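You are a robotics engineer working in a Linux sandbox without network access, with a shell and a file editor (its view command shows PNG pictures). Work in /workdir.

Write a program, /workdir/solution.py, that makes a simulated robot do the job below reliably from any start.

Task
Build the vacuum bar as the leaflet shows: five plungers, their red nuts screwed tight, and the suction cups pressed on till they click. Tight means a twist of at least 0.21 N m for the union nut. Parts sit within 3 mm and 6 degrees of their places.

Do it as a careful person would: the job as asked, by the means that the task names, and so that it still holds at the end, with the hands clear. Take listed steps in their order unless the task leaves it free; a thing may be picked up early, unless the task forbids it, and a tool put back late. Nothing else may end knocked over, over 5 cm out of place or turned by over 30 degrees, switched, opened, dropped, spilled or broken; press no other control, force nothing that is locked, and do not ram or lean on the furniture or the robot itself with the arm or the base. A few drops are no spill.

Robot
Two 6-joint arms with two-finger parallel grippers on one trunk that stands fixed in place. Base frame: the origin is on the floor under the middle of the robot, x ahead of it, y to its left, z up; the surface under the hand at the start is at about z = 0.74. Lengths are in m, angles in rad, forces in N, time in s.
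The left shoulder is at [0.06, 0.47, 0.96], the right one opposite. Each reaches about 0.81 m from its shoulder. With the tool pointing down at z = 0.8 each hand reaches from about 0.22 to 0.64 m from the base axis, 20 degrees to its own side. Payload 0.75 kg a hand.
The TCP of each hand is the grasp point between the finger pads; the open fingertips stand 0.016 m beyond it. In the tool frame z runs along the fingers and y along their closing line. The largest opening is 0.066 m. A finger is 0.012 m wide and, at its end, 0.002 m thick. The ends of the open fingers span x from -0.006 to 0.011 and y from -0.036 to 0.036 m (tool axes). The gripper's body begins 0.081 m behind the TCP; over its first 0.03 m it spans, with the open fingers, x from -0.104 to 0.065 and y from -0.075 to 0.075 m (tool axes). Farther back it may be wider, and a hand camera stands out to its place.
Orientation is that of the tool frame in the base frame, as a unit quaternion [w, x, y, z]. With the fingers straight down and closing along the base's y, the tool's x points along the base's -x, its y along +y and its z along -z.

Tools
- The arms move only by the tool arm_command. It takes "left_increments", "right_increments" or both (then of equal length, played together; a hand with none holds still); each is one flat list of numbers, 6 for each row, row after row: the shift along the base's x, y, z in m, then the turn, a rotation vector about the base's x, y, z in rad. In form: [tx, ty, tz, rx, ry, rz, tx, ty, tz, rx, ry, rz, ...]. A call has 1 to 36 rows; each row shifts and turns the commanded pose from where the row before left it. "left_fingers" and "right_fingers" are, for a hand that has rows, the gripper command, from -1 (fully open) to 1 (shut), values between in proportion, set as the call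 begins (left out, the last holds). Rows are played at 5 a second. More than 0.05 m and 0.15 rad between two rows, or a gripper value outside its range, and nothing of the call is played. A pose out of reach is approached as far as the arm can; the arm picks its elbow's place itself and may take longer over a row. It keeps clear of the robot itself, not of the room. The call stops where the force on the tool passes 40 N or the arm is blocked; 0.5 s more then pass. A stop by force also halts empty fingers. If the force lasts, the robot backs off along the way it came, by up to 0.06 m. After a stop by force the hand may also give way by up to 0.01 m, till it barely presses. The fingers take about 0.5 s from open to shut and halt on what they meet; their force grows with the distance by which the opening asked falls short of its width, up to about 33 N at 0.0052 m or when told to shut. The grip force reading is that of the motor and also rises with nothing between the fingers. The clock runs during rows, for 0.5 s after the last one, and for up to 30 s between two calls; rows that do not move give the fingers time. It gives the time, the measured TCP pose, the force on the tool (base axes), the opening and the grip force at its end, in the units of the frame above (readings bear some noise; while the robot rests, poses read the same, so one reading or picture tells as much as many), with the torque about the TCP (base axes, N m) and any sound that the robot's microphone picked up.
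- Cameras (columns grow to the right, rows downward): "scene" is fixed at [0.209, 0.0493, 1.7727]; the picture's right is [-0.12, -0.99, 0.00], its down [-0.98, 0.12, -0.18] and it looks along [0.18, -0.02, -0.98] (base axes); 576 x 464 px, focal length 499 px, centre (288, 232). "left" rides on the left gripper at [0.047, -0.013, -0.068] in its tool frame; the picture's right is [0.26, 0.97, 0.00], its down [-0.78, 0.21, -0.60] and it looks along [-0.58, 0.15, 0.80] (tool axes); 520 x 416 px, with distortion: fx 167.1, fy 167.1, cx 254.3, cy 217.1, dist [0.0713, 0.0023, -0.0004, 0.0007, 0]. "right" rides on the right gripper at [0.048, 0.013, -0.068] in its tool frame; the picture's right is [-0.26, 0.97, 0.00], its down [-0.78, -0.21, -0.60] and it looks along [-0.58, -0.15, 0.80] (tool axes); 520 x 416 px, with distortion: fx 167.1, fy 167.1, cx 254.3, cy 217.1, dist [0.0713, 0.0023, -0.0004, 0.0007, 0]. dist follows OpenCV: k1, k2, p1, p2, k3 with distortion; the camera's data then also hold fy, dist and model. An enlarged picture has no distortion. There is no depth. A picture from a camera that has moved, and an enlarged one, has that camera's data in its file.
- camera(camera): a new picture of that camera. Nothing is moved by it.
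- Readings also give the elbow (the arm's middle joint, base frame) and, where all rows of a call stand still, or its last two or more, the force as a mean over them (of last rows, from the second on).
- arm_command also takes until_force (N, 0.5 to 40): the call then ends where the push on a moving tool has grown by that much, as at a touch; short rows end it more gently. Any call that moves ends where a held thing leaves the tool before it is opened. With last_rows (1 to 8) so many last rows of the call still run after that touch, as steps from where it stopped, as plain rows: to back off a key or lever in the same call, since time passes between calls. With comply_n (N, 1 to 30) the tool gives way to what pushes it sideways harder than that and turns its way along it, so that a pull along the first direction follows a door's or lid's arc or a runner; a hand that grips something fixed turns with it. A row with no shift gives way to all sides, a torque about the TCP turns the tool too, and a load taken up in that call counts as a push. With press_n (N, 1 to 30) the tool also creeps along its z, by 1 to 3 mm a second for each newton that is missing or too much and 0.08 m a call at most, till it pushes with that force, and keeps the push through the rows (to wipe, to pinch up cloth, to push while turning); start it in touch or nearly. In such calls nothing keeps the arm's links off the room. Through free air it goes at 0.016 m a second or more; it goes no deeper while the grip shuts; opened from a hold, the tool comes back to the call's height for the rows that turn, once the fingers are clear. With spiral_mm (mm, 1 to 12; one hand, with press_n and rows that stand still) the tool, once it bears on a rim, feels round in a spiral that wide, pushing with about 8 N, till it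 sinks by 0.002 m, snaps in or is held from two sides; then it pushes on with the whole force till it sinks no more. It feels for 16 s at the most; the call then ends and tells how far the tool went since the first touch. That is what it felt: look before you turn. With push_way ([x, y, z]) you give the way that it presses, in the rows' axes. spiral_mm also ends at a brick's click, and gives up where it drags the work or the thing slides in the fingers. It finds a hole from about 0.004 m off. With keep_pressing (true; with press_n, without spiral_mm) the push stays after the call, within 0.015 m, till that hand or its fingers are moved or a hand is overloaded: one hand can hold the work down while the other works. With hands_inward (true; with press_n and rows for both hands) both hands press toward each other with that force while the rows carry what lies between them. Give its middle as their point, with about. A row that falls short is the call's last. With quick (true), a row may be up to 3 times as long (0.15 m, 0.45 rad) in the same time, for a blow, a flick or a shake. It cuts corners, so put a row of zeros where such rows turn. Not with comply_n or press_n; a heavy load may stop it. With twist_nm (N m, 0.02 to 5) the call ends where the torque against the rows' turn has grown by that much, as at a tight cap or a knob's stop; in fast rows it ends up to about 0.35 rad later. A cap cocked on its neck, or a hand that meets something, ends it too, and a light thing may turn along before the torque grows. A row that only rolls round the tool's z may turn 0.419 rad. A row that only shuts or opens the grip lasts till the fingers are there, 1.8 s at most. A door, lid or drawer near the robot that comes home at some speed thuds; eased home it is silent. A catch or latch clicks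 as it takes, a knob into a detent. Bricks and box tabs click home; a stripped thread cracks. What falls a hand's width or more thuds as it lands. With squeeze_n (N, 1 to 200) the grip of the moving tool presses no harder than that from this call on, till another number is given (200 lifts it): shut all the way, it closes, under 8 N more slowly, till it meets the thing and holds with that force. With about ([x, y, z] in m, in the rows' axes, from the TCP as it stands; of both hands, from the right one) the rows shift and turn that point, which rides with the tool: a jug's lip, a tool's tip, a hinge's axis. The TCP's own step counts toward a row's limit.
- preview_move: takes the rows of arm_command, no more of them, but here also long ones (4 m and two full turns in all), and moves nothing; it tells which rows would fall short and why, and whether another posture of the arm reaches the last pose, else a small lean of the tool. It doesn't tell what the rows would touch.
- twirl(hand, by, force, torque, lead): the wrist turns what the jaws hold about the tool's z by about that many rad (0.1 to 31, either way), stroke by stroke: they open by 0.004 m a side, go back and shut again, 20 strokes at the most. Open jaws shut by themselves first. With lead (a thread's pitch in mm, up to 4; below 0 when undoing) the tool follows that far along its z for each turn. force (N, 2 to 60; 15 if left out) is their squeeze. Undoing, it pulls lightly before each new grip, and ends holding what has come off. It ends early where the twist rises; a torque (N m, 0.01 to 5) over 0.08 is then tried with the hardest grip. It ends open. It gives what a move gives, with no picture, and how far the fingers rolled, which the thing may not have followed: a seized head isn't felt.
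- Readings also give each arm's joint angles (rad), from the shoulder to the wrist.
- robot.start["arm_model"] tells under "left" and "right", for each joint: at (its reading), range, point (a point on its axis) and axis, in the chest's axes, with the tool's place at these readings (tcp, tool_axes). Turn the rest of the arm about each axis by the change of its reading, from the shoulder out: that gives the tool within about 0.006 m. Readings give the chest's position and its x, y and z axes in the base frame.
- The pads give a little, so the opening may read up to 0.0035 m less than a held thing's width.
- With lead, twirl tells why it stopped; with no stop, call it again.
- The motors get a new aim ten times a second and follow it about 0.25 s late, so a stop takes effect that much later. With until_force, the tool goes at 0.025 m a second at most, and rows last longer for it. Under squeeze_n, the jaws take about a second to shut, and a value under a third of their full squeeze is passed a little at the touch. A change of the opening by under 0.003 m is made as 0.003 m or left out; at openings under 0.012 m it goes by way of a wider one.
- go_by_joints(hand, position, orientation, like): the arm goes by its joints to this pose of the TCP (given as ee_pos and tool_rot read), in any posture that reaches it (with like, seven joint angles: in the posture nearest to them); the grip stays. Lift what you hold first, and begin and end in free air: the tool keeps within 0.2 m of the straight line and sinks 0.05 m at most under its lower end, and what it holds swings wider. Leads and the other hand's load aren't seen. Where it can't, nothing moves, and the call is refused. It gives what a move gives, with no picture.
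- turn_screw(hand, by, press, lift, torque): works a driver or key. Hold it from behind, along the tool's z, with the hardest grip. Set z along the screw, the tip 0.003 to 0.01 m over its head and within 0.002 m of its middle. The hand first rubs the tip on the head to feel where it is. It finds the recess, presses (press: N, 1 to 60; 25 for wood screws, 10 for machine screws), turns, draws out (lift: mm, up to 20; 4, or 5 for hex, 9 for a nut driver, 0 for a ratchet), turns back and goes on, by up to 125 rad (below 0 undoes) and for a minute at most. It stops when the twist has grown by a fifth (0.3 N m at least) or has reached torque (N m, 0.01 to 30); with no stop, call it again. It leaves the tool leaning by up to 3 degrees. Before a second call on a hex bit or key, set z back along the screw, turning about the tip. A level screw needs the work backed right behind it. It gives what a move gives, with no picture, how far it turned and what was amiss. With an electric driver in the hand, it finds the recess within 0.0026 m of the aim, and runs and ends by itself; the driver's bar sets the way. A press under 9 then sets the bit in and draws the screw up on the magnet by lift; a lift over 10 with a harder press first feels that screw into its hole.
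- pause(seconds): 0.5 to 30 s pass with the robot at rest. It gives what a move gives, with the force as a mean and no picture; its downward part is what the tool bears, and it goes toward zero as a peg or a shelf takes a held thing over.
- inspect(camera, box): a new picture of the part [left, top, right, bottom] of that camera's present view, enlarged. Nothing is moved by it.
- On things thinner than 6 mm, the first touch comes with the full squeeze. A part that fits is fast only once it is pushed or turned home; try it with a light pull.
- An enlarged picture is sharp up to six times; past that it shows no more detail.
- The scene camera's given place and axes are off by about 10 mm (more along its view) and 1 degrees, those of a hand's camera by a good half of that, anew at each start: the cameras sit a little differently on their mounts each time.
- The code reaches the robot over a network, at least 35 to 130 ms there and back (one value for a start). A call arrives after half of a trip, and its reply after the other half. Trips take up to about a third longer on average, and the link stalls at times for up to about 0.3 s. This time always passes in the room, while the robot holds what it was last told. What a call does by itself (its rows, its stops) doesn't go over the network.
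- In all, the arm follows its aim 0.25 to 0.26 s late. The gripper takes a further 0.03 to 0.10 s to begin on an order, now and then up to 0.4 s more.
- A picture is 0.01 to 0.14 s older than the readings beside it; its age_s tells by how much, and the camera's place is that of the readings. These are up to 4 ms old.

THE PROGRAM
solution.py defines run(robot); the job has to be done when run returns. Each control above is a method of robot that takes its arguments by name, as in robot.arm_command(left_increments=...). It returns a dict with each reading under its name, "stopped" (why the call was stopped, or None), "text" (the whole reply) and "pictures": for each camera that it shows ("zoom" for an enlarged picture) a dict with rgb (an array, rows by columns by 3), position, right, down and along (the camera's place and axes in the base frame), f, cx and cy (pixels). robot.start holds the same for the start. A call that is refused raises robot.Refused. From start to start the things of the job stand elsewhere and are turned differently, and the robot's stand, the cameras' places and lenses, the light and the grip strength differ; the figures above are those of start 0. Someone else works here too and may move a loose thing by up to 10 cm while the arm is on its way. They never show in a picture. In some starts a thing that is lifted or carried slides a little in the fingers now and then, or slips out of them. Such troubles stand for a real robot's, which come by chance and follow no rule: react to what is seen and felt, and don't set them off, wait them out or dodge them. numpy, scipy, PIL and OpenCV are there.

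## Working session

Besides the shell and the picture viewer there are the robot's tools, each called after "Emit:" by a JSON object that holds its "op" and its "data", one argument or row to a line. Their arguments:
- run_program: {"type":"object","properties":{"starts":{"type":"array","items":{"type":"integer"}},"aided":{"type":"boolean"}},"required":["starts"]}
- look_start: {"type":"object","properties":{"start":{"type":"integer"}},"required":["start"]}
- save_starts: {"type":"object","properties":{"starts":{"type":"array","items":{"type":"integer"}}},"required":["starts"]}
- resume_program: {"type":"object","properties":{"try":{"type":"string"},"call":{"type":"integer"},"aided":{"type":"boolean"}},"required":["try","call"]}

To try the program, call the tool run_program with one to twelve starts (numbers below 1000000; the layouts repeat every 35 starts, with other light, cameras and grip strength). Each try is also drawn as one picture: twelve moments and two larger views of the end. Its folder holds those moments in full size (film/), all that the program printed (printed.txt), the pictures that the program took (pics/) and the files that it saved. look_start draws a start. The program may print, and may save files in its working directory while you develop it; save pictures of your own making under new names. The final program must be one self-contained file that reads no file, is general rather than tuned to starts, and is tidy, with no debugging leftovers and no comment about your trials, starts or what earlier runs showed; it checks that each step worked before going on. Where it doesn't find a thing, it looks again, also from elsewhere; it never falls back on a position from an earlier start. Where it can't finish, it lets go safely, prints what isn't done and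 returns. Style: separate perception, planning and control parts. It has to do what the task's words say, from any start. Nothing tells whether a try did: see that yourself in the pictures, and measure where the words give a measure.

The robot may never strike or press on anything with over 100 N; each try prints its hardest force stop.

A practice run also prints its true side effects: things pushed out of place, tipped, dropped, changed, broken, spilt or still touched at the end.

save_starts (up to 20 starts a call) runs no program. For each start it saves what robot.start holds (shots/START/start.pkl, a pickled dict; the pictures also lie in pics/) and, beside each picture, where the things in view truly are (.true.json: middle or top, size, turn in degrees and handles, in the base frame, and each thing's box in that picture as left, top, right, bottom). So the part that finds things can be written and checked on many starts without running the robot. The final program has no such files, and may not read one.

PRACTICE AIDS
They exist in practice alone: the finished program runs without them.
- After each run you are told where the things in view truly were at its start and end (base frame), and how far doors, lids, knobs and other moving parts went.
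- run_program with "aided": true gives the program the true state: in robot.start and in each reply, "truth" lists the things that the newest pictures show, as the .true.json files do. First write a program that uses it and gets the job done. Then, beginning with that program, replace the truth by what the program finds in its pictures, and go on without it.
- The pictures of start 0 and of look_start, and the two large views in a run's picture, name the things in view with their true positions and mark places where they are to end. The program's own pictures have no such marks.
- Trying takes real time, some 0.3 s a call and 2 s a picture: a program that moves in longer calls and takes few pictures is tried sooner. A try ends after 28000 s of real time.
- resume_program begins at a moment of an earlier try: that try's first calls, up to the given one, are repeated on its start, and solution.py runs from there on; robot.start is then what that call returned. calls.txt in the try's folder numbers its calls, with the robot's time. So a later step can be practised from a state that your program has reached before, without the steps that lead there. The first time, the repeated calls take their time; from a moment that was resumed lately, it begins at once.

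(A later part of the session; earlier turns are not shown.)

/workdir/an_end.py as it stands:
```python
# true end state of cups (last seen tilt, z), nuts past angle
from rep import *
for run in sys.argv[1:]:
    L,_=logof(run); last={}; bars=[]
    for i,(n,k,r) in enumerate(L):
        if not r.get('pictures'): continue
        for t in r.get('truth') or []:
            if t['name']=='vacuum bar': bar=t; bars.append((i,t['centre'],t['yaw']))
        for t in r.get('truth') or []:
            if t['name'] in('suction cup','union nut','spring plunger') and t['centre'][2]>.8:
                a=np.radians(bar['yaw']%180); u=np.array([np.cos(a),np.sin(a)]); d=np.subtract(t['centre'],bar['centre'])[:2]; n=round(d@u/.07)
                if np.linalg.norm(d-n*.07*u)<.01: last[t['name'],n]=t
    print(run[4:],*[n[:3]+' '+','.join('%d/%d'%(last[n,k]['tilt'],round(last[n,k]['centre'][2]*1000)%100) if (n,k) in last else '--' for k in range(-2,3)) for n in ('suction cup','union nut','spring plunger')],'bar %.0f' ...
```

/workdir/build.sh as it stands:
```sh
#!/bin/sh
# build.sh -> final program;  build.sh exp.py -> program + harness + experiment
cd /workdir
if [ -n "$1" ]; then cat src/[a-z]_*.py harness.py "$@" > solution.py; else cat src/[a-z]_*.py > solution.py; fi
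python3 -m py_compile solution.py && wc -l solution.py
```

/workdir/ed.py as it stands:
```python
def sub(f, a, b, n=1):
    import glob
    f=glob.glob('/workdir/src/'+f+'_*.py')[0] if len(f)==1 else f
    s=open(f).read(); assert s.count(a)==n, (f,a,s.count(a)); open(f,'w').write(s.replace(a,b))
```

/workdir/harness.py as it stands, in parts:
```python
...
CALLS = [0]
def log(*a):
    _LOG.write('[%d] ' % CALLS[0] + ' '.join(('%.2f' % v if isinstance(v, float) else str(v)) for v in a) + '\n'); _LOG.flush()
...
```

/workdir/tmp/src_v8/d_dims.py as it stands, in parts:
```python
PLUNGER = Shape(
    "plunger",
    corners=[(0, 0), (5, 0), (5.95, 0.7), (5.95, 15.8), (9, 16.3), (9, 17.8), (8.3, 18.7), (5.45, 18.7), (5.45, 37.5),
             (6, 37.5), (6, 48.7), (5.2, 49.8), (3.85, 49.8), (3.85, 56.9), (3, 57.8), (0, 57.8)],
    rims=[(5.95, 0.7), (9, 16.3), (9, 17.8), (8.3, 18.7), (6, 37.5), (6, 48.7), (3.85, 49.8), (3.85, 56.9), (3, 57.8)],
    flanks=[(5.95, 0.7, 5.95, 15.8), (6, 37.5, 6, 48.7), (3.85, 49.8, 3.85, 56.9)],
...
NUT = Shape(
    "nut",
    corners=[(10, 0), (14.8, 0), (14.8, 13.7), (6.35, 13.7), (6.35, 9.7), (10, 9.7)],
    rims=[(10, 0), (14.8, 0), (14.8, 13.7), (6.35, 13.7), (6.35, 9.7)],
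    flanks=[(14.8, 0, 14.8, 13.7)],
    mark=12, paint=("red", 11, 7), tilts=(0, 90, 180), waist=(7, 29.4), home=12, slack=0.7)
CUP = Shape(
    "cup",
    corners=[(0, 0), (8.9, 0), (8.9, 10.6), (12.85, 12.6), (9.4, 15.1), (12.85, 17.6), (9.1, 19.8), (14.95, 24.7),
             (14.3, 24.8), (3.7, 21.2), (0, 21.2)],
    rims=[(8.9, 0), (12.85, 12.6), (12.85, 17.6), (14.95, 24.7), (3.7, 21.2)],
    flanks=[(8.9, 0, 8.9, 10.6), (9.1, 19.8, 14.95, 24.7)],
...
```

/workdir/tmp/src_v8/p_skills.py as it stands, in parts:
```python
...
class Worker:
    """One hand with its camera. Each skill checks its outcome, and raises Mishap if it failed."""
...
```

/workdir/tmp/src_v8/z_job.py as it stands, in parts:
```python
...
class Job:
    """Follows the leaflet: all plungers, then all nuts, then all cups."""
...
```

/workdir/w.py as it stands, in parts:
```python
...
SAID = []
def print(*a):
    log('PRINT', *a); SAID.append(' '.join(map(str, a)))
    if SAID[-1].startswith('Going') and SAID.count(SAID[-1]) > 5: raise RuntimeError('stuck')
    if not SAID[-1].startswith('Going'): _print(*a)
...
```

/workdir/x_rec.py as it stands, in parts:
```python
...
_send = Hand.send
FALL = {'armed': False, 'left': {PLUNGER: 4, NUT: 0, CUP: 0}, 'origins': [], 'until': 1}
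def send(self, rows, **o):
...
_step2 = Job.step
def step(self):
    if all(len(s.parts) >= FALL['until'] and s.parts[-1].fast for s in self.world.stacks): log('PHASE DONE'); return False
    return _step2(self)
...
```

```bash
cd /workdir; cat > tmp/e32.py <<'E'
from ed import sub
sub('z', """        self.setbacks = Mishap, robot.Refused
""", """        self.setbacks = Mishap, robot.Refused, ValueError, cv2.error  # the last two: a picture that can't be fitted
""")
E
./py tmp/e32.py
python3 - <<'E'
s=open('/workdir/w.py').read()
s=s.replace("""    log('PRINT', *a); SAID""","""    if sys.exc_info()[0] in (ValueError, cv2.error, np.linalg.LinAlgError): log('TRACE', traceback.format_exc())
    log('PRINT', *a); SAID""")
s=s.replace("""def step(self):
    if not self.survey:""","""def step(self):
    if not self.survey:""")
s+='''
_look_from = Worker.look_from
def look_from(self, pose):
    if CALLS[0] > 1500: raise RuntimeError('cap')
    return _look_from(self, pose)
Worker.look_from = look_from
_step3 = Job.step
def step(self):
    if CALLS[0] > 1600: raise RuntimeError('cap')
    return _step3(self)
Job.step = step
'''
open('/workdir/w.py','w').write(s)
s=open('/workdir/x_rec.py').read()
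s=s.replace("{PLUNGER: 4, NUT: 0, CUP: 0}, 'origins': [], 'until': 1}","{PLUNGER: 2, NUT: 1, CUP: 1}, 'origins': [], 'until': 4}")
open('/workdir/x_rec.py','w').write(s)
E
python3 -c "import numpy as np; print(issubclass(np.linalg.LinAlgError, ValueError))"
python3 lint.py; sed -n 1,60p tmp/smoke.py; ./build.sh w.py x_rec.py; rm -f runs/019*/state_*.pkl runs/020*/state_*.pkl
```

```text
True
unused local guess locate
unused local around table_beside
unused local spread __init__
unused local grow match
unused local thing match
unused local camera screen_for
unused local sight screen_for
unused local hidden scan
unused local hidden fit_stacks
unused local view fit_stacks
unused local forms sight_held
unused local step sight_held
unused local cells clearance
unused local axes rests
unused local half rests
unused local now early_move
unused local start swivel
unused local good outcome
never used run
attr? start 1757
attr? Refused 2329
attr? arm_command 1824
attr? suppress 2168
attr? start 2326
attr? suppress 2443
attr? inspect 1094
from rep import *
from snap import *
import traceback, functools
G=source('src'); DEG=G['DEG']
run='017_start1'; F=Fake(run); S=pickle.load(open(f'tmp/snap_{run}.pkl','rb'))
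class Mock(Serve):
    class Refused(Exception): pass
    heard=''
    def arm_command(s,**k): return dict(s.last, stopped=None, text='', heard=s.heard)
    def camera(s,**k): return {'pictures':s.start['pictures']}
def attempt(name,f):
    try: print(name, f())
    except G['Mishap'] as e: print(name,'Mishap',e)
    except Exception: traceback.print_exc()
def fresh(d):
    R=Mock(F); job,k,args=revive(G,R,d); R.i=d['pic']; R.last={**F.start,**d['reply']}; return R,job,k,args
d=[d for d in S if d['kind']=='sight' and d['held'] and d['held'][0]=='cup'][2]
for heard in ('','snap'):
    R,job,k,(st,*_)=fresh(d); R.heard=heard
    closing=G['azimuth_of'](k.hand.pose.R[:,1]); goal=functools.partial(k.fitting_pose,st,closing); fit=st.bearing(G['CUP'])
    attempt('lower',lambda:k.lower_cup(fit,goal)); attempt('press',lambda:k.press_cup(st))
    attempt('upright',lambda:k.turn_upright(k.hand.held.placed_by(k.hand.pose),1))
d=[d for d in S if d['kind']=='sight_top' and d['pic']==689][0]
R,job,k,(st,*_)=fresh(d); cup=st.parts[-1]
attempt('straighten',lambda:k.straighten(cup)); attempt('top',lambda:(k.sight_top(st),cup.fast,cup.tilt))
R.last[k.name+'_finger_gap']=0.028
attempt('refit',lambda:k.refit(cup,job.planner.regrasp(cup)[1]))
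attempt('stroke',lambda:k.stroke(st.parts[1],1.0,True)); st.parts[1].turned=18.3;attempt('stroke',lambda:k.stroke(st.parts[1],1.0,False))
attempt('look_at',lambda:job.look_at(np.array([.5,.1,.74])))
attempt('ground',lambda:np.unique(job.planner.ground)[:4])
attempt('finish',job.finish); attempt('outcome',job.outcome)
2658 solution.py
```

Emit:
{"op": "run_program", "data": {
  "starts": [105,106,107,108,109,110,111,112,114,122,123,124],
  "aided": true
}}

```text
start 105: the program ran to its end; ended at 1282 s after 843 calls; force stops 0; side effects: none; picture: runs/023_start105/film.png
truly, at the start (base frame, m): vacuum bar middle [0.444, 0.015, 0.773], turned -87.0 degrees; spring plunger middle [0.3, 0.062, 0.769], turned -174.0 degrees; spring plunger middle [0.621, 0.224, 0.769], turned -70.0 degrees; spring plunger middle [0.38, 0.322, 0.769], turned 131.0 degrees; spring plunger middle [0.669, 0.233, 0.769], turned 10.0 degrees; spring plunger middle [0.349, 0.18, 0.769], turned 105.0 degrees; union nut middle [0.28, 0.189, 0.747], turned 119.0 degrees; suction cup middle [0.535, -0.317, 0.752], turned 138.0 degrees; union nut middle [0.371, -0.33, 0.747], turned 79.0 degrees; suction cup middle [0.289, -0.184, 0.752], turned -104.0 degrees; union nut middle [0.34, -0.065, 0.747], turned 23.0 degrees; suction cup middle [0.574, -0.185, 0.752], turned 173.0 degrees; union nut middle [0.313, -0.236, 0.747], turned 9.0 degrees; suction cup middle [0.571, 0.03, 0.752], turned -174.0 degrees; union nut middle [0.276, -0.333, 0.747], turned -157.0 degrees; suction cup middle [0.551, -0.102, 0.752], turned 20.0 degrees
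truly, at the end (base frame, m): vacuum bar middle [0.44, 0.013, 0.773], turned -89.0 degrees; spring plunger middle [0.443, -0.127, 0.819], turned 171.0 degrees; spring plunger middle [0.439, 0.083, 0.819], turned 110.0 degrees; spring plunger middle [0.437, 0.153, 0.819], turned 109.0 degrees; union nut middle [0.439, 0.083, 0.807], turned 126.0 degrees; suction cup middle [0.442, -0.057, 0.852], turned -152.0 degrees; union nut middle [0.442, -0.057, 0.807], turned -19.0 degrees; suction cup middle [0.441, 0.013, 0.853], turned -174.0 degrees; union nut middle [0.438, 0.153, 0.807], turned 27.0 degrees; suction cup middle [0.439, 0.083, 0.852], turned -157.0 degrees; union nut middle [0.44, 0.013, 0.807], turned -81.0 degrees; suction cup middle [0.438, 0.153, 0.853], turned -153.0 degrees; union nut middle [0.443, -0.127, 0.807], turned 176.0 degrees; suction cup middle [0.443, -0.127, 0.852], turned 45.0 degrees; plunger holder middle [0.418, 0.253, 0.748], turned -90.0 degrees
Done: all plungers are in, their nuts tight and their cups on.
6 mishaps

start 106: the program ran to its end; ended at 1279 s after 872 calls; force stops 0; side effects: none; picture: runs/023_start106/film.png
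truly, at the start (base frame, m): vacuum bar middle [0.438, -0.072, 0.773], turned -90.0 degrees; spring plunger middle [0.362, 0.075, 0.769], turned 17.0 degrees; spring plunger middle [0.496, 0.149, 0.769], turned -79.0 degrees; spring plunger middle [0.358, 0.267, 0.769], turned -77.0 degrees; spring plunger middle [0.435, 0.144, 0.769], turned -29.0 degrees; spring plunger middle [0.262, 0.126, 0.769], turned -37.0 degrees; union nut middle [0.525, 0.081, 0.747], turned -108.0 degrees; suction cup middle [0.562, -0.093, 0.752], turned 68.0 degrees; union nut middle [0.331, -0.063, 0.747], turned -70.0 degrees; suction cup middle [0.344, -0.346, 0.752], turned -139.0 degrees; union nut middle [0.475, -0.365, 0.747], turned -95.0 degrees; suction cup middle [0.338, -0.132, 0.752], turned -128.0 degrees; union nut middle [0.546, -0.18, 0.747], turned -156.0 degrees; suction cup middle [0.272, -0.218, 0.752], turned 64.0 degrees; union nut middle [0.414, -0.338, 0.747], turned 103.0 degrees; suction cup middle [0.539, 0.002, 0.752], turned -91.0 degrees
truly, at the end (base frame, m): vacuum bar middle [0.435, -0.072, 0.773], turned -90.0 degrees; spring plunger middle [0.435, -0.141, 0.819], turned 3.0 degrees; spring plunger middle [0.434, -0.002, 0.819], turned -94.0 degrees; spring plunger middle [0.434, 0.068, 0.819], turned -91.0 degrees; spring plunger middle [0.436, -0.211, 0.819], turned -43.0 degrees; union nut middle [0.435, -0.002, 0.807], turned -152.0 degrees; suction cup middle [0.435, -0.002, 0.852], turned 88.0 degrees; union nut middle [0.435, -0.072, 0.807], turned -88.0 degrees; suction cup middle [0.435, -0.072, 0.853], turned -94.0 degrees; union nut middle [0.435, -0.212, 0.807], turned -104.0 degrees; suction cup middle [0.435, -0.141, 0.852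], turned -136.0 degrees; union nut middle [0.434, 0.068, 0.807], turned 11.0 degrees; suction cup middle [0.435, -0.211, 0.853], turned 43.0 degrees; union nut middle [0.435, -0.142, 0.807], turned 86.0 degrees; suction cup middle [0.435, 0.068, 0.853], turned -111.0 degrees; plunger holder middle [0.418, 0.203, 0.748], turned -90.0 degrees
Done: all plungers are in, their nuts tight and their cups on.
5 mishaps

start 107: the program ran to its end; ended at 1487 s after 1054 calls; force stops 0; side effects: none; picture: runs/023_start107/film.png
truly, at the start (base frame, m): vacuum bar middle [0.515, -0.079, 0.773], turned -84.0 degrees; spring plunger middle [0.419, 0.011, 0.769], turned 26.0 degrees; spring plunger middle [0.424, -0.028, 0.769], turned -96.0 degrees; spring plunger middle [0.327, 0.128, 0.769], turned 114.0 degrees; spring plunger middle [0.602, 0.208, 0.769], turned 23.0 degrees; spring plunger middle [0.473, 0.265, 0.769], turned 65.0 degrees; union nut middle [0.416, 0.275, 0.747], turned -153.0 degrees; suction cup middle [0.366, -0.344, 0.752], turned 137.0 degrees; union nut middle [0.332, -0.25, 0.747], turned 54.0 degrees; suction cup middle [0.507, -0.401, 0.752], turned 141.0 degrees; union nut middle [0.27, -0.138, 0.747], turned 60.0 degrees; suction cup middle [0.271, -0.331, 0.752], turned 8.0 degrees; union nut middle [0.277, 0.032, 0.747], turned -25.0 degrees; suction cup middle [0.353, -0.115, 0.752], turned 30.0 degrees; union nut middle [0.653, -0.327, 0.747], turned -103.0 degrees; suction cup middle [0.303, -0.414, 0.752], turned -82.0 degrees
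truly, at the end (base frame, m): vacuum bar middle [0.514, -0.08, 0.773], turned -84.0 degrees; spring plunger middle [0.515, -0.08, 0.819], turned -10.0 degrees; spring plunger middle [0.521, -0.15, 0.819], turned -107.0 degrees; spring plunger middle [0.507, -0.011, 0.819], turned 66.0 degrees; spring plunger middle [0.528, -0.219, 0.819], turned -75.0 degrees; union nut middle [0.5, 0.059, 0.807], turned 32.0 degrees; suction cup middle [0.515, -0.08, 0.853], turned -133.0 degrees; union nut middle [0.528, -0.219, 0.807], turned 22.0 degrees; suction cup middle [0.507, -0.011, 0.853], turned -127.0 degrees; union nut middle [0.521, -0.15, 0.807], turned 11.0 degrees; suction cup middle [0.521, -0.15, 0.852], turned -73.0 degrees; union nut middle [0.507, -0.01, 0.807], turned -92.0 degrees; suction cup middle [0.5, 0.059, 0.852], turned 60.0 degrees; union nut middle [0.514, -0.08, 0.807], turned -106.0 degrees; suction cup middle [0.529, -0.219, 0.853], turned -107.0 degrees
Done: all plungers are in, their nuts tight and their cups on.
5 mishaps

start 108: the program ran to its end; ended at 1495 s after 1094 calls; force stops 0; side effects: none; picture: runs/023_start108/film.png
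truly, at the start (base frame, m): vacuum bar middle [0.548, 0.151, 0.773], turned 104.0 degrees; spring plunger middle [0.413, 0.305, 0.748], turned -13.0 degrees; spring plunger middle [0.451, 0.532, 0.769], turned 134.0 degrees; spring plunger middle [0.358, 0.225, 0.769], turned -55.0 degrees; spring plunger middle [0.62, 0.492, 0.769], turned -95.0 degrees; spring plunger middle [0.413, 0.368, 0.748], turned -146.0 degrees; union nut middle [0.407, 0.178, 0.747], turned -78.0 degrees; suction cup middle [0.537, -0.145, 0.752], turned -143.0 degrees; union nut middle [0.415, 0.112, 0.747], turned 58.0 degrees; suction cup middle [0.465, -0.124, 0.752], turned -109.0 degrees; union nut middle [0.307, -0.051, 0.747], turned -7.0 degrees; suction cup middle [0.393, -0.129, 0.752], turned -9.0 degrees; union nut middle [0.303, 0.084, 0.747], turned -134.0 degrees; suction cup middle [0.41, -0.03, 0.752], turned -171.0 degrees; union nut middle [0.306, 0.16, 0.747], turned 79.0 degrees; suction cup middle [0.31, -0.127, 0.752], turned 0.0 degrees
truly, at the end (base frame, m): vacuum bar middle [0.536, 0.147, 0.773], turned 97.0 degrees; spring plunger middle [0.545, 0.078, 0.819], turned 69.0 degrees; spring plunger middle [0.527, 0.217, 0.819], turned 93.0 degrees; spring plunger middle [0.518, 0.286, 0.819], turned 68.0 degrees; spring plunger middle [0.555, 0.009, 0.819], turned -162.0 degrees; union nut middle [0.527, 0.217, 0.807], turned -105.0 degrees; suction cup middle [0.554, 0.008, 0.854], turned -79.0 degrees; union nut middle [0.554, 0.009, 0.807], turned 44.0 degrees; suction cup middle [0.527, 0.217, 0.853], turned -64.0 degrees; union nut middle [0.545, 0.078, 0.807], turned -30.0 degrees; suction cup middle [0.536, 0.147, 0.853], turned 17.0 degrees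; union nut middle [0.536, 0.147, 0.807], turned -166.0 degrees; suction cup middle [0.518, 0.286, 0.852], turned -140.0 degrees; union nut middle [0.518, 0.286, 0.807], turned 85.0 degrees; suction cup middle [0.545, 0.078, 0.853], turned 32.0 degrees; plunger holder middle [0.4, 0.427, 0.748], turned -82.0 degrees
Done: all plungers are in, their nuts tight and their cups on.
5 mishaps

start 109: the program ran to its end; ended at 1317 s after 889 calls; force stops 0; side effects: none; picture: runs/023_start109/film.png
truly, at the start (base frame, m): vacuum bar middle [0.488, -0.022, 0.773], turned -90.0 degrees; spring plunger middle [0.406, -0.003, 0.769], turned 136.0 degrees; spring plunger middle [0.304, 0.105, 0.769], turned 0.0 degrees; spring plunger middle [0.318, 0.033, 0.769], turned -178.0 degrees; spring plunger middle [0.351, -0.075, 0.769], turned 41.0 degrees; spring plunger middle [0.608, 0.107, 0.769], turned 75.0 degrees; union nut middle [0.329, 0.328, 0.747], turned 59.0 degrees; suction cup middle [0.601, -0.16, 0.752], turned 6.0 degrees; union nut middle [0.618, 0.028, 0.747], turned 32.0 degrees; suction cup middle [0.309, -0.255, 0.752], turned 72.0 degrees; union nut middle [0.595, -0.108, 0.747], turned -80.0 degrees; suction cup middle [0.551, -0.244, 0.752], turned -144.0 degrees; union nut middle [0.386, 0.123, 0.747], turned -48.0 degrees; suction cup middle [0.305, -0.193, 0.752], turned -157.0 degrees; union nut middle [0.37, -0.129, 0.747], turned -101.0 degrees; suction cup middle [0.465, -0.321, 0.752], turned 169.0 degrees
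truly, at the end (base frame, m): vacuum bar middle [0.485, -0.023, 0.773], turned -91.0 degrees; spring plunger middle [0.487, 0.117, 0.819], turned -106.0 degrees; spring plunger middle [0.483, -0.163, 0.819], turned 16.0 degrees; spring plunger middle [0.486, 0.047, 0.819], turned 59.0 degrees; union nut middle [0.487, 0.117, 0.807], turned 93.0 degrees; suction cup middle [0.485, -0.023, 0.853], turned 21.0 degrees; union nut middle [0.485, -0.023, 0.807], turned -43.0 degrees; suction cup middle [0.484, -0.093, 0.853], turned 8.0 degrees; union nut middle [0.484, -0.093, 0.807], turned -88.0 degrees; suction cup middle [0.486, 0.047, 0.852], turned -163.0 degrees; union nut middle [0.486, 0.047, 0.807], turned -23.0 degrees; suction cup middle [0.487, 0.117, 0.852], turned -162.0 degrees; union nut middle [0.483, -0.163, 0.807], turned -129.0 degrees; suction cup middle [0.483, -0.163, 0.853], turned 178.0 degrees; plunger holder middle [0.468, 0.253, 0.748], turned -90.0 degrees
Done: all plungers are in, their nuts tight and their cups on.
6 mishaps

start 110: the program ran to its end; ended at 1491 s after 996 calls; force stops 0; side effects: none; picture: runs/023_start110/film.png
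truly, at the start (base frame, m): vacuum bar middle [0.499, 0.082, 0.773], turned -91.0 degrees; spring plunger middle [0.324, 0.203, 0.769], turned 14.0 degrees; spring plunger middle [0.644, 0.182, 0.769], turned 132.0 degrees; spring plunger middle [0.54, 0.401, 0.769], turned -173.0 degrees; spring plunger middle [0.675, 0.247, 0.769], turned -128.0 degrees; spring plunger middle [0.581, -0.03, 0.769], turned -58.0 degrees; union nut middle [0.637, 0.122, 0.747], turned -172.0 degrees; suction cup middle [0.313, 0.031, 0.752], turned 6.0 degrees; union nut middle [0.412, 0.097, 0.747], turned -85.0 degrees; suction cup middle [0.564, -0.172, 0.752], turned -104.0 degrees; union nut middle [0.433, -0.161, 0.747], turned -64.0 degrees; suction cup middle [0.628, -0.141, 0.752], turned -10.0 degrees; union nut middle [0.404, 0.219, 0.747], turned -146.0 degrees; suction cup middle [0.545, -0.243, 0.752], turned -27.0 degrees; union nut middle [0.638, -0.071, 0.747], turned -73.0 degrees; suction cup middle [0.599, -0.232, 0.752], turned -12.0 degrees
truly, at the end (base frame, m): vacuum bar middle [0.496, 0.083, 0.773], turned -91.0 degrees; spring plunger middle [0.497, 0.083, 0.819], turned 68.0 degrees; spring plunger middle [0.498, 0.153, 0.819], turned 101.0 degrees; spring plunger middle [0.498, 0.223, 0.819], turned 159.0 degrees; union nut middle [0.496, 0.083, 0.807], turned 135.0 degrees; suction cup middle [0.498, 0.223, 0.853], turned 42.0 degrees; union nut middle [0.498, 0.223, 0.807], turned -1.0 degrees; suction cup middle [0.498, 0.153, 0.852], turned -56.0 degrees; union nut middle [0.495, -0.057, 0.807], turned -117.0 degrees; suction cup middle [0.497, 0.083, 0.853], turned -22.0 degrees; union nut middle [0.497, 0.153, 0.807], turned 101.0 degrees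; suction cup middle [0.496, 0.013, 0.853], turned -43.0 degrees; union nut middle [0.496, 0.013, 0.807], turned -53.0 degrees; suction cup middle [0.495, -0.057, 0.852], turned 3.0 degrees; plunger holder middle [0.468, 0.353, 0.748], turned -90.0 degrees
Done: all plungers are in, their nuts tight and their cups on.
9 mishaps

start 111: the program ran to its end; ended at 1530 s after 1052 calls; force stops 0; side effects: vb cup4 on the floor; picture: runs/023_start111/film.png
truly, at the start (base frame, m): vacuum bar middle [0.428, 0.081, 0.773], turned 92.0 degrees; spring plunger middle [0.681, 0.303, 0.769], turned -103.0 degrees; spring plunger middle [0.605, 0.414, 0.769], turned 8.0 degrees; spring plunger middle [0.629, 0.356, 0.769], turned -163.0 degrees; spring plunger middle [0.572, 0.08, 0.769], turned 120.0 degrees; spring plunger middle [0.261, 0.288, 0.769], turned -105.0 degrees; union nut middle [0.246, 0.34, 0.747], turned -87.0 degrees; suction cup middle [0.373, -0.218, 0.752], turned -110.0 degrees; union nut middle [0.555, 0.18, 0.747], turned 34.0 degrees; suction cup middle [0.324, -0.276, 0.752], turned -31.0 degrees; union nut middle [0.519, -0.081, 0.747], turned 171.0 degrees; suction cup middle [0.535, -0.193, 0.752], turned 114.0 degrees; union nut middle [0.303, -0.02, 0.747], turned 10.0 degrees; suction cup middle [0.435, -0.193, 0.752], turned 79.0 degrees; union nut middle [0.322, 0.149, 0.747], turned -178.0 degrees; suction cup middle [0.5, -0.256, 0.752], turned -61.0 degrees
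truly, at the end (base frame, m): vacuum bar middle [0.426, 0.083, 0.773], turned 92.0 degrees; spring plunger middle [0.424, 0.153, 0.819], turned -153.0 degrees; spring plunger middle [0.43, -0.057, 0.819], turned 134.0 degrees; spring plunger middle [0.422, 0.223, 0.819], turned 117.0 degrees; spring plunger middle [0.428, 0.013, 0.819], turned 104.0 degrees; spring plunger middle [0.426, 0.083, 0.819], turned -100.0 degrees; union nut middle [0.424, 0.153, 0.807], turned -94.0 degrees; suction cup middle [0.422, 0.223, 0.853], turned -40.0 degrees; union nut middle [0.426, 0.083, 0.807], turned -4.0 degrees; suction cup middle [0.43, -0.057, 0.853], turned 14.0 degrees; union nut middle [0.428, 0.013, 0.807], turned -174.0 degrees; suction cup middle [0.428, 0.013, 0.852], turned 139.0 degrees; union nut middle [0.43, -0.057, 0.807], turned -15.0 degrees; suction cup middle [0.426, 0.083, 0.852], turned 150.0 degrees; union nut middle [0.422, 0.223, 0.807], turned -173.0 degrees; suction cup middle [0.474, -1.052, 0.013], turned -85.0 degrees
Giving up: a cup isn't to be seen
Not done: 0 plungers aren't in, 0 nuts aren't tight, 1 cups aren't on straight.
7 mishaps

start 112: the program ran to its end; ended at 1233 s after 834 calls; force stops 0; side effects: none; picture: runs/023_start112/film.png
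truly, at the start (base frame, m): vacuum bar middle [0.418, 0.117, 0.773], turned -85.0 degrees; spring plunger middle [0.306, 0.049, 0.769], turned -127.0 degrees; spring plunger middle [0.585, 0.241, 0.769], turned -102.0 degrees; spring plunger middle [0.546, 0.205, 0.769], turned -176.0 degrees; spring plunger middle [0.571, 0.117, 0.769], turned 96.0 degrees; spring plunger middle [0.565, 0.43, 0.769], turned -26.0 degrees; union nut middle [0.253, 0.202, 0.747], turned 108.0 degrees; suction cup middle [0.339, -0.203, 0.752], turned -131.0 degrees; union nut middle [0.279, 0.131, 0.747], turned 7.0 degrees; suction cup middle [0.437, -0.175, 0.752], turned -58.0 degrees; union nut middle [0.275, -0.009, 0.747], turned 22.0 degrees; suction cup middle [0.534, 0.045, 0.752], turned -58.0 degrees; union nut middle [0.521, 0.138, 0.747], turned 154.0 degrees; suction cup middle [0.495, -0.144, 0.752], turned -40.0 degrees; union nut middle [0.257, -0.218, 0.747], turned -120.0 degrees; suction cup middle [0.614, -0.223, 0.752], turned 133.0 degrees
truly, at the end (base frame, m): vacuum bar middle [0.414, 0.119, 0.773], turned -87.0 degrees; spring plunger middle [0.422, -0.02, 0.819], turned -68.0 degrees; spring plunger middle [0.41, 0.189, 0.819], turned -120.0 degrees; spring plunger middle [0.414, 0.119, 0.819], turned -113.0 degrees; spring plunger middle [0.418, 0.05, 0.819], turned 74.0 degrees; spring plunger middle [0.406, 0.259, 0.819], turned -53.0 degrees; union nut middle [0.414, 0.119, 0.807], turned 100.0 degrees; suction cup middle [0.422, -0.02, 0.853], turned 174.0 degrees; union nut middle [0.41, 0.189, 0.807], turned 8.0 degrees; suction cup middle [0.41, 0.189, 0.853], turned -2.0 degrees; union nut middle [0.406, 0.259, 0.807], turned 37.0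 degrees; suction cup middle [0.406, 0.259, 0.853], turned -53.0 degrees; union nut middle [0.418, 0.05, 0.807], turned 103.0 degrees; suction cup middle [0.418, 0.05, 0.853], turned 21.0 degrees; union nut middle [0.422, -0.02, 0.807], turned 141.0 degrees; suction cup middle [0.414, 0.119, 0.853], turned -154.0 degrees
Done: all plungers are in, their nuts tight and their cups on.
6 mishaps

start 114: the program ran to its end; ended at 1662 s after 1236 calls; force stops 0; side effects: none; picture: runs/023_start114/film.png
truly, at the start (base frame, m): vacuum bar middle [0.529, 0.101, 0.773], turned 103.0 degrees; spring plunger middle [0.624, 0.384, 0.769], turned 72.0 degrees; spring plunger middle [0.36, -0.036, 0.769], turned -135.0 degrees; spring plunger middle [0.383, 0.452, 0.769], turned -130.0 degrees; spring plunger middle [0.393, 0.285, 0.769], turned -178.0 degrees; spring plunger middle [0.53, 0.413, 0.769], turned 153.0 degrees; union nut middle [0.384, 0.238, 0.747], turned -145.0 degrees; suction cup middle [0.572, -0.155, 0.752], turned 8.0 degrees; union nut middle [0.327, 0.431, 0.747], turned -30.0 degrees; suction cup middle [0.308, 0.025, 0.752], turned -131.0 degrees; union nut middle [0.31, 0.26, 0.747], turned -72.0 degrees; suction cup middle [0.336, -0.129, 0.752], turned -14.0 degrees; union nut middle [0.332, 0.159, 0.747], turned -12.0 degrees; suction cup middle [0.323, -0.219, 0.752], turned 139.0 degrees; union nut middle [0.499, -0.152, 0.747], turned 160.0 degrees; suction cup middle [0.521, -0.223, 0.752], turned -53.0 degrees
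truly, at the end (base frame, m): vacuum bar middle [0.526, 0.104, 0.773], turned 101.0 degrees; spring plunger middle [0.526, 0.104, 0.819], turned 43.0 degrees; spring plunger middle [0.554, -0.033, 0.819], turned 84.0 degrees; spring plunger middle [0.513, 0.173, 0.819], turned -153.0 degrees; spring plunger middle [0.499, 0.242, 0.819], turned -171.0 degrees; spring plunger middle [0.54, 0.036, 0.819], turned 160.0 degrees; union nut middle [0.54, 0.036, 0.807], turned -106.0 degrees; suction cup middle [0.553, -0.033, 0.853], turned -13.0 degrees; union nut middle [0.513, 0.173, 0.807], turned -127.0 degrees; suction cup middle [0.499, 0.242, 0.853], turned -86.0 degrees; union nut middle [0.499, 0.242, 0.807], turned -79.0 degrees; suction cup middle [0.54, 0.035, 0.852], turned 7.0 degrees; union nut middle [0.526, 0.104, 0.807], turned 22.0 degrees; suction cup middle [0.526, 0.104, 0.852], turned -175.0 degrees; union nut middle [0.553, -0.033, 0.807], turned 89.0 degrees; suction cup middle [0.513, 0.173, 0.853], turned -10.0 degrees
Done: all plungers are in, their nuts tight and their cups on.
5 mishaps

start 122: the program ran to its end; ended at 1359 s after 892 calls; force stops 0; side effects: none; picture: runs/023_start122/film.png
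truly, at the start (base frame, m): vacuum bar middle [0.438, -0.072, 0.773], turned -90.0 degrees; spring plunger middle [0.282, -0.032, 0.769], turned -137.0 degrees; spring plunger middle [0.57, -0.05, 0.769], turned 178.0 degrees; spring plunger middle [0.309, 0.272, 0.769], turned 168.0 degrees; spring plunger middle [0.418, 0.143, 0.769], turned -121.0 degrees; spring plunger middle [0.619, 0.076, 0.769], turned -16.0 degrees; union nut middle [0.257, -0.235, 0.747], turned -78.0 degrees; suction cup middle [0.386, -0.349, 0.752], turned -43.0 degrees; union nut middle [0.245, -0.128, 0.747], turned 101.0 degrees; suction cup middle [0.343, -0.099, 0.752], turned -159.0 degrees; union nut middle [0.335, 0.103, 0.747], turned 90.0 degrees; suction cup middle [0.518, -0.013, 0.752], turned -80.0 degrees; union nut middle [0.601, -0.169, 0.747], turned 8.0 degrees; suction cup middle [0.532, -0.256, 0.752], turned -167.0 degrees; union nut middle [0.585, -0.352, 0.747], turned 100.0 degrees; suction cup middle [0.358, -0.154, 0.752], turned 162.0 degrees
truly, at the end (base frame, m): vacuum bar middle [0.435, -0.074, 0.773], turned -89.0 degrees; spring plunger middle [0.438, -0.214, 0.819], turned 175.0 degrees; spring plunger middle [0.434, -0.004, 0.819], turned -172.0 degrees; spring plunger middle [0.437, -0.144, 0.819], turned 115.0 degrees; spring plunger middle [0.435, -0.075, 0.819], turned -31.0 degrees; union nut middle [0.435, -0.074, 0.807], turned -100.0 degrees; suction cup middle [0.439, -0.214, 0.853], turned -33.0 degrees; union nut middle [0.438, -0.214, 0.807], turned 123.0 degrees; suction cup middle [0.436, -0.145, 0.853], turned 163.0 degrees; union nut middle [0.433, 0.066, 0.807], turned 76.0 degrees; suction cup middle [0.433, 0.065, 0.853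], turned -21.0 degrees; union nut middle [0.434, -0.004, 0.807], turned -7.0 degrees; suction cup middle [0.434, -0.004, 0.852], turned -141.0 degrees; union nut middle [0.437, -0.144, 0.807], turned 114.0 degrees; suction cup middle [0.435, -0.075, 0.853], turned 61.0 degrees
Done: all plungers are in, their nuts tight and their cups on.
5 mishaps

start 123: the program ran to its end; ended at 1300 s after 898 calls; force stops 0; side effects: none; picture: runs/023_start123/film.png
truly, at the start (base frame, m): vacuum bar middle [0.44, 0.01, 0.773], turned -90.0 degrees; spring plunger middle [0.333, 0.181, 0.769], turned 44.0 degrees; spring plunger middle [0.312, 0.134, 0.769], turned 158.0 degrees; spring plunger middle [0.332, 0.364, 0.769], turned -20.0 degrees; spring plunger middle [0.595, 0.228, 0.769], turned 148.0 degrees; spring plunger middle [0.556, 0.159, 0.769], turned -32.0 degrees; union nut middle [0.343, 0.072, 0.747], turned -165.0 degrees; suction cup middle [0.35, 0.01, 0.752], turned 152.0 degrees; union nut middle [0.34, 0.236, 0.747], turned -2.0 degrees; suction cup middle [0.299, -0.2, 0.752], turned -67.0 degrees; union nut middle [0.541, 0.018, 0.747], turned 157.0 degrees; suction cup middle [0.568, -0.093, 0.752], turned -64.0 degrees; union nut middle [0.35, -0.136, 0.747], turned 78.0 degrees; suction cup middle [0.475, -0.281, 0.752], turned -94.0 degrees; union nut middle [0.543, 0.098, 0.747], turned -172.0 degrees; suction cup middle [0.271, -0.272, 0.752], turned 57.0 degrees
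truly, at the end (base frame, m): vacuum bar middle [0.441, 0.006, 0.773], turned -90.0 degrees; spring plunger middle [0.441, 0.076, 0.819], turned 31.0 degrees; spring plunger middle [0.441, 0.006, 0.819], turned -160.0 degrees; spring plunger middle [0.44, -0.064, 0.819], turned 126.0 degrees; spring plunger middle [0.44, -0.134, 0.819], turned 175.0 degrees; union nut middle [0.441, 0.076, 0.807], turned -136.0 degrees; suction cup middle [0.442, 0.146, 0.853], turned -107.0 degrees; union nut middle [0.441, 0.006, 0.807], turned -23.0 degrees; suction cup middle [0.44, -0.064, 0.853], turned -17.0 degrees; union nut middle [0.44, -0.064, 0.807], turned 133.0 degrees; suction cup middle [0.441, 0.076, 0.853], turned -54.0 degrees; union nut middle [0.44, -0.134, 0.807], turned 71.0 degrees; suction cup middle [0.44, -0.134, 0.853], turned -83.0 degrees; union nut middle [0.442, 0.146, 0.807], turned 145.0 degrees; suction cup middle [0.441, 0.006, 0.853], turned -23.0 degrees; plunger holder middle [0.418, 0.303, 0.748], turned -90.0 degrees
Done: all plungers are in, their nuts tight and their cups on.
5 mishaps

start 124: the program ran to its end; ended at 789 s after 585 calls; force stops 1, the hardest at 40 N; side effects: none; picture: runs/023_start124/film.png
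truly, at the start (base frame, m): vacuum bar middle [0.542, 0.133, 0.773], turned -97.0 degrees; spring plunger middle [0.352, 0.084, 0.769], turned -46.0 degrees; spring plunger middle [0.293, 0.25, 0.769], turned 0.0 degrees; spring plunger middle [0.335, 0.479, 0.769], turned 71.0 degrees; spring plunger middle [0.38, 0.328, 0.769], turned 85.0 degrees; spring plunger middle [0.648, 0.296, 0.769], turned -134.0 degrees; union nut middle [0.281, 0.117, 0.747], turned 89.0 degrees; suction cup middle [0.407, -0.17, 0.752], turned -154.0 degrees; union nut middle [0.325, 0.298, 0.747], turned 144.0 degrees; suction cup middle [0.327, 0.032, 0.752], turned 142.0 degrees; union nut middle [0.407, 0.145, 0.747], turned -175.0 degrees; suction cup middle [0.31, -0.086, 0.752], turned 109.0 degrees; union nut middle [0.428, 0.271, 0.747], turned 85.0 degrees; suction cup middle [0.317, -0.215, 0.752], turned -22.0 degrees; union nut middle [0.364, -0.072, 0.747], turned 64.0 degrees; suction cup middle [0.55, -0.111, 0.752], turned 80.0 degrees
truly, at the end (base frame, m): vacuum bar middle [0.542, 0.13, 0.773], turned -97.0 degrees; spring plunger middle [0.533, 0.061, 0.819], turned -148.0 degrees; spring plunger middle [0.293, 0.25, 0.769], turned 0.0 degrees; spring plunger middle [0.335, 0.479, 0.769], turned 71.0 degrees; spring plunger middle [0.38, 0.328, 0.769], turned 85.0 degrees; spring plunger middle [0.433, 0.021, 0.748], turned -63.0 degrees; union nut middle [0.281, 0.117, 0.747], turned 89.0 degrees; suction cup middle [0.407, -0.17, 0.752], turned -154.0 degrees; union nut middle [0.325, 0.298, 0.747], turned 144.0 degrees; suction cup middle [0.327, 0.032, 0.752], turned 142.0 degrees; union nut middle [0.407, 0.145, 0.747], turned -175.0 degrees;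 suction cup middle [0.31, -0.086, 0.752], turned 109.0 degrees; union nut middle [0.428, 0.271, 0.747], turned 85.0 degrees; suction cup middle [0.317, -0.215, 0.752], turned -22.0 degrees; union nut middle [0.364, -0.072, 0.747], turned 64.0 degrees; suction cup middle [0.55, -0.111, 0.752], turned 80.0 degrees
crash
```

```bash
cd /workdir
for d in runs/023_start*; do echo "== $d"; grep -h "PRINT\|TRACE" $d/out.txt | grep -v "test drop" | cut -c1-150; done; ./py an_end.py $(ls -d runs/023_start* | xargs -n1 basename)
```

```text
== runs/023_start105
[636] PRINT Going on after: a cup isn't where it was
[843] PRINT Done: all plungers are in, their nuts tight and their cups on.
== runs/023_start106
[872] PRINT Done: all plungers are in, their nuts tight and their cups on.
== runs/023_start107
[1054] PRINT Done: all plungers are in, their nuts tight and their cups on.
== runs/023_start108
[1094] PRINT Done: all plungers are in, their nuts tight and their cups on.
== runs/023_start109
[512] PRINT Going on after: a nut isn't where it was
[889] PRINT Done: all plungers are in, their nuts tight and their cups on.
== runs/023_start110
[211] PRINT Going on after: no plunger can be brought to a free socket
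[227] PRINT Going on after: no plunger can be brought to a free socket
[240] PRINT Going on after: no plunger can be brought to a free socket
[254] PRINT Going on after: no plunger can be brought to a free socket
[996] PRINT Done: all plungers are in, their nuts tight and their cups on.
== runs/023_start111
[281] PRINT Going on after: a plunger isn't where it was
[1050] PRINT Giving up: a cup isn't to be seen
[1052] PRINT Not done: 0 plungers aren't in, 0 nuts aren't tight, 1 cups aren't on straight.
== runs/023_start112
[727] PRINT Going on after: the bar isn't where it was
[834] PRINT Done: all plungers are in, their nuts tight and their cups on.
== runs/023_start114
[1236] PRINT Done: all plungers are in, their nuts tight and their cups on.
== runs/023_start122
[892] PRINT Done: all plungers are in, their nuts tight and their cups on.
== runs/023_start123
[898] PRINT Done: all plungers are in, their nuts tight and their cups on.
== runs/023_start124
[265] PRINT Going on after: a plunger wouldn't go on
[273] PRINT Going on after: a plunger isn't where it was
[365] PRINT Going on after: a plunger wouldn't go on
[373] PRINT Going on after: a plunger isn't where it was
[434] PRINT Going on after: the bar isn't where it was
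[473] PRINT Going on after: the left arm stopped: stopped in row 4 (left hand): the force on the tool passed its limit at 40 N (the readings are from 
[477] PRINT Going on after: a plunger couldn't be brought down to the table
[481] PRINT Going on after: a plunger couldn't be brought down to the table
[489] PRINT Going on after: a plunger isn't where it was
[503] PRINT Going on after: a plunger is out of reach
[528] PRINT Going on after: a plunger is out of reach
[549] PRINT Going on after: a plunger is out of reach
[559] PRINT Going on after: a plunger is out of reach
[570] PRINT Going on after: a plunger is out of reach
[585] PRINT Going on after: a plunger is out of reach
[585] PRINT crash
start105 suc 0/52,0/52,1/53,0/52,1/53 uni 0/7,0/7,0/7,0/7,0/7 spr 0/19,0/19,0/19,0/19,0/19 bar 4
start106 suc 1/53,0/52,1/53,0/52,1/53 uni 0/7,0/7,0/7,0/7,0/7 spr 0/19,0/19,0/19,0/19,0/19 bar 3
start107 suc 2/53,1/52,2/53,1/53,0/52 uni 0/7,0/7,0/7,0/7,0/7 spr 0/19,0/19,0/19,0/19,0/19 bar 1
start108 suc 3/54,1/53,1/53,0/53,0/52 uni 0/7,0/7,0/7,0/7,0/7 spr 0/19,0/19,0/19,0/19,0/19 bar 13
start109 suc 1/53,1/53,2/53,0/52,1/52 uni 0/7,0/7,0/7,0/7,0/7 spr 0/19,0/19,0/19,0/19,0/19 bar 3
start110 suc 0/52,0/53,2/53,0/52,0/53 uni 0/7,0/7,0/7,0/7,0/7 spr 0/19,0/19,0/19,0/19,0/19 bar 3
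start111 suc 0/53,0/52,1/52,--,0/53 uni 0/7,0/7,0/7,0/7,0/7 spr 0/19,0/19,0/19,0/19,0/19 bar 3
start112 suc 1/53,1/53,1/53,0/53,1/53 uni 0/7,0/7,0/7,0/7,0/7 spr 0/19,0/19,0/19,0/19,0/19 bar 4
start114 suc 1/53,0/52,0/52,0/53,2/53 uni 0/7,0/7,0/7,0/7,0/7 spr 0/19,0/19,0/19,0/19,0/19 bar 4
start122 suc 1/53,1/53,0/53,0/52,1/53 uni 0/7,0/7,0/7,0/7,0/7 spr 0/19,0/19,0/19,0/19,0/19 bar 4
start123 suc 1/53,0/53,0/53,1/53,1/53 uni 0/7,0/7,0/7,0/7,0/7 spr 0/19,0/19,0/19,0/19,0/19 bar 4
start124 suc --,--,--,--,-- uni --,--,--,--,-- spr --,0/19,--,--,-- bar 3
```

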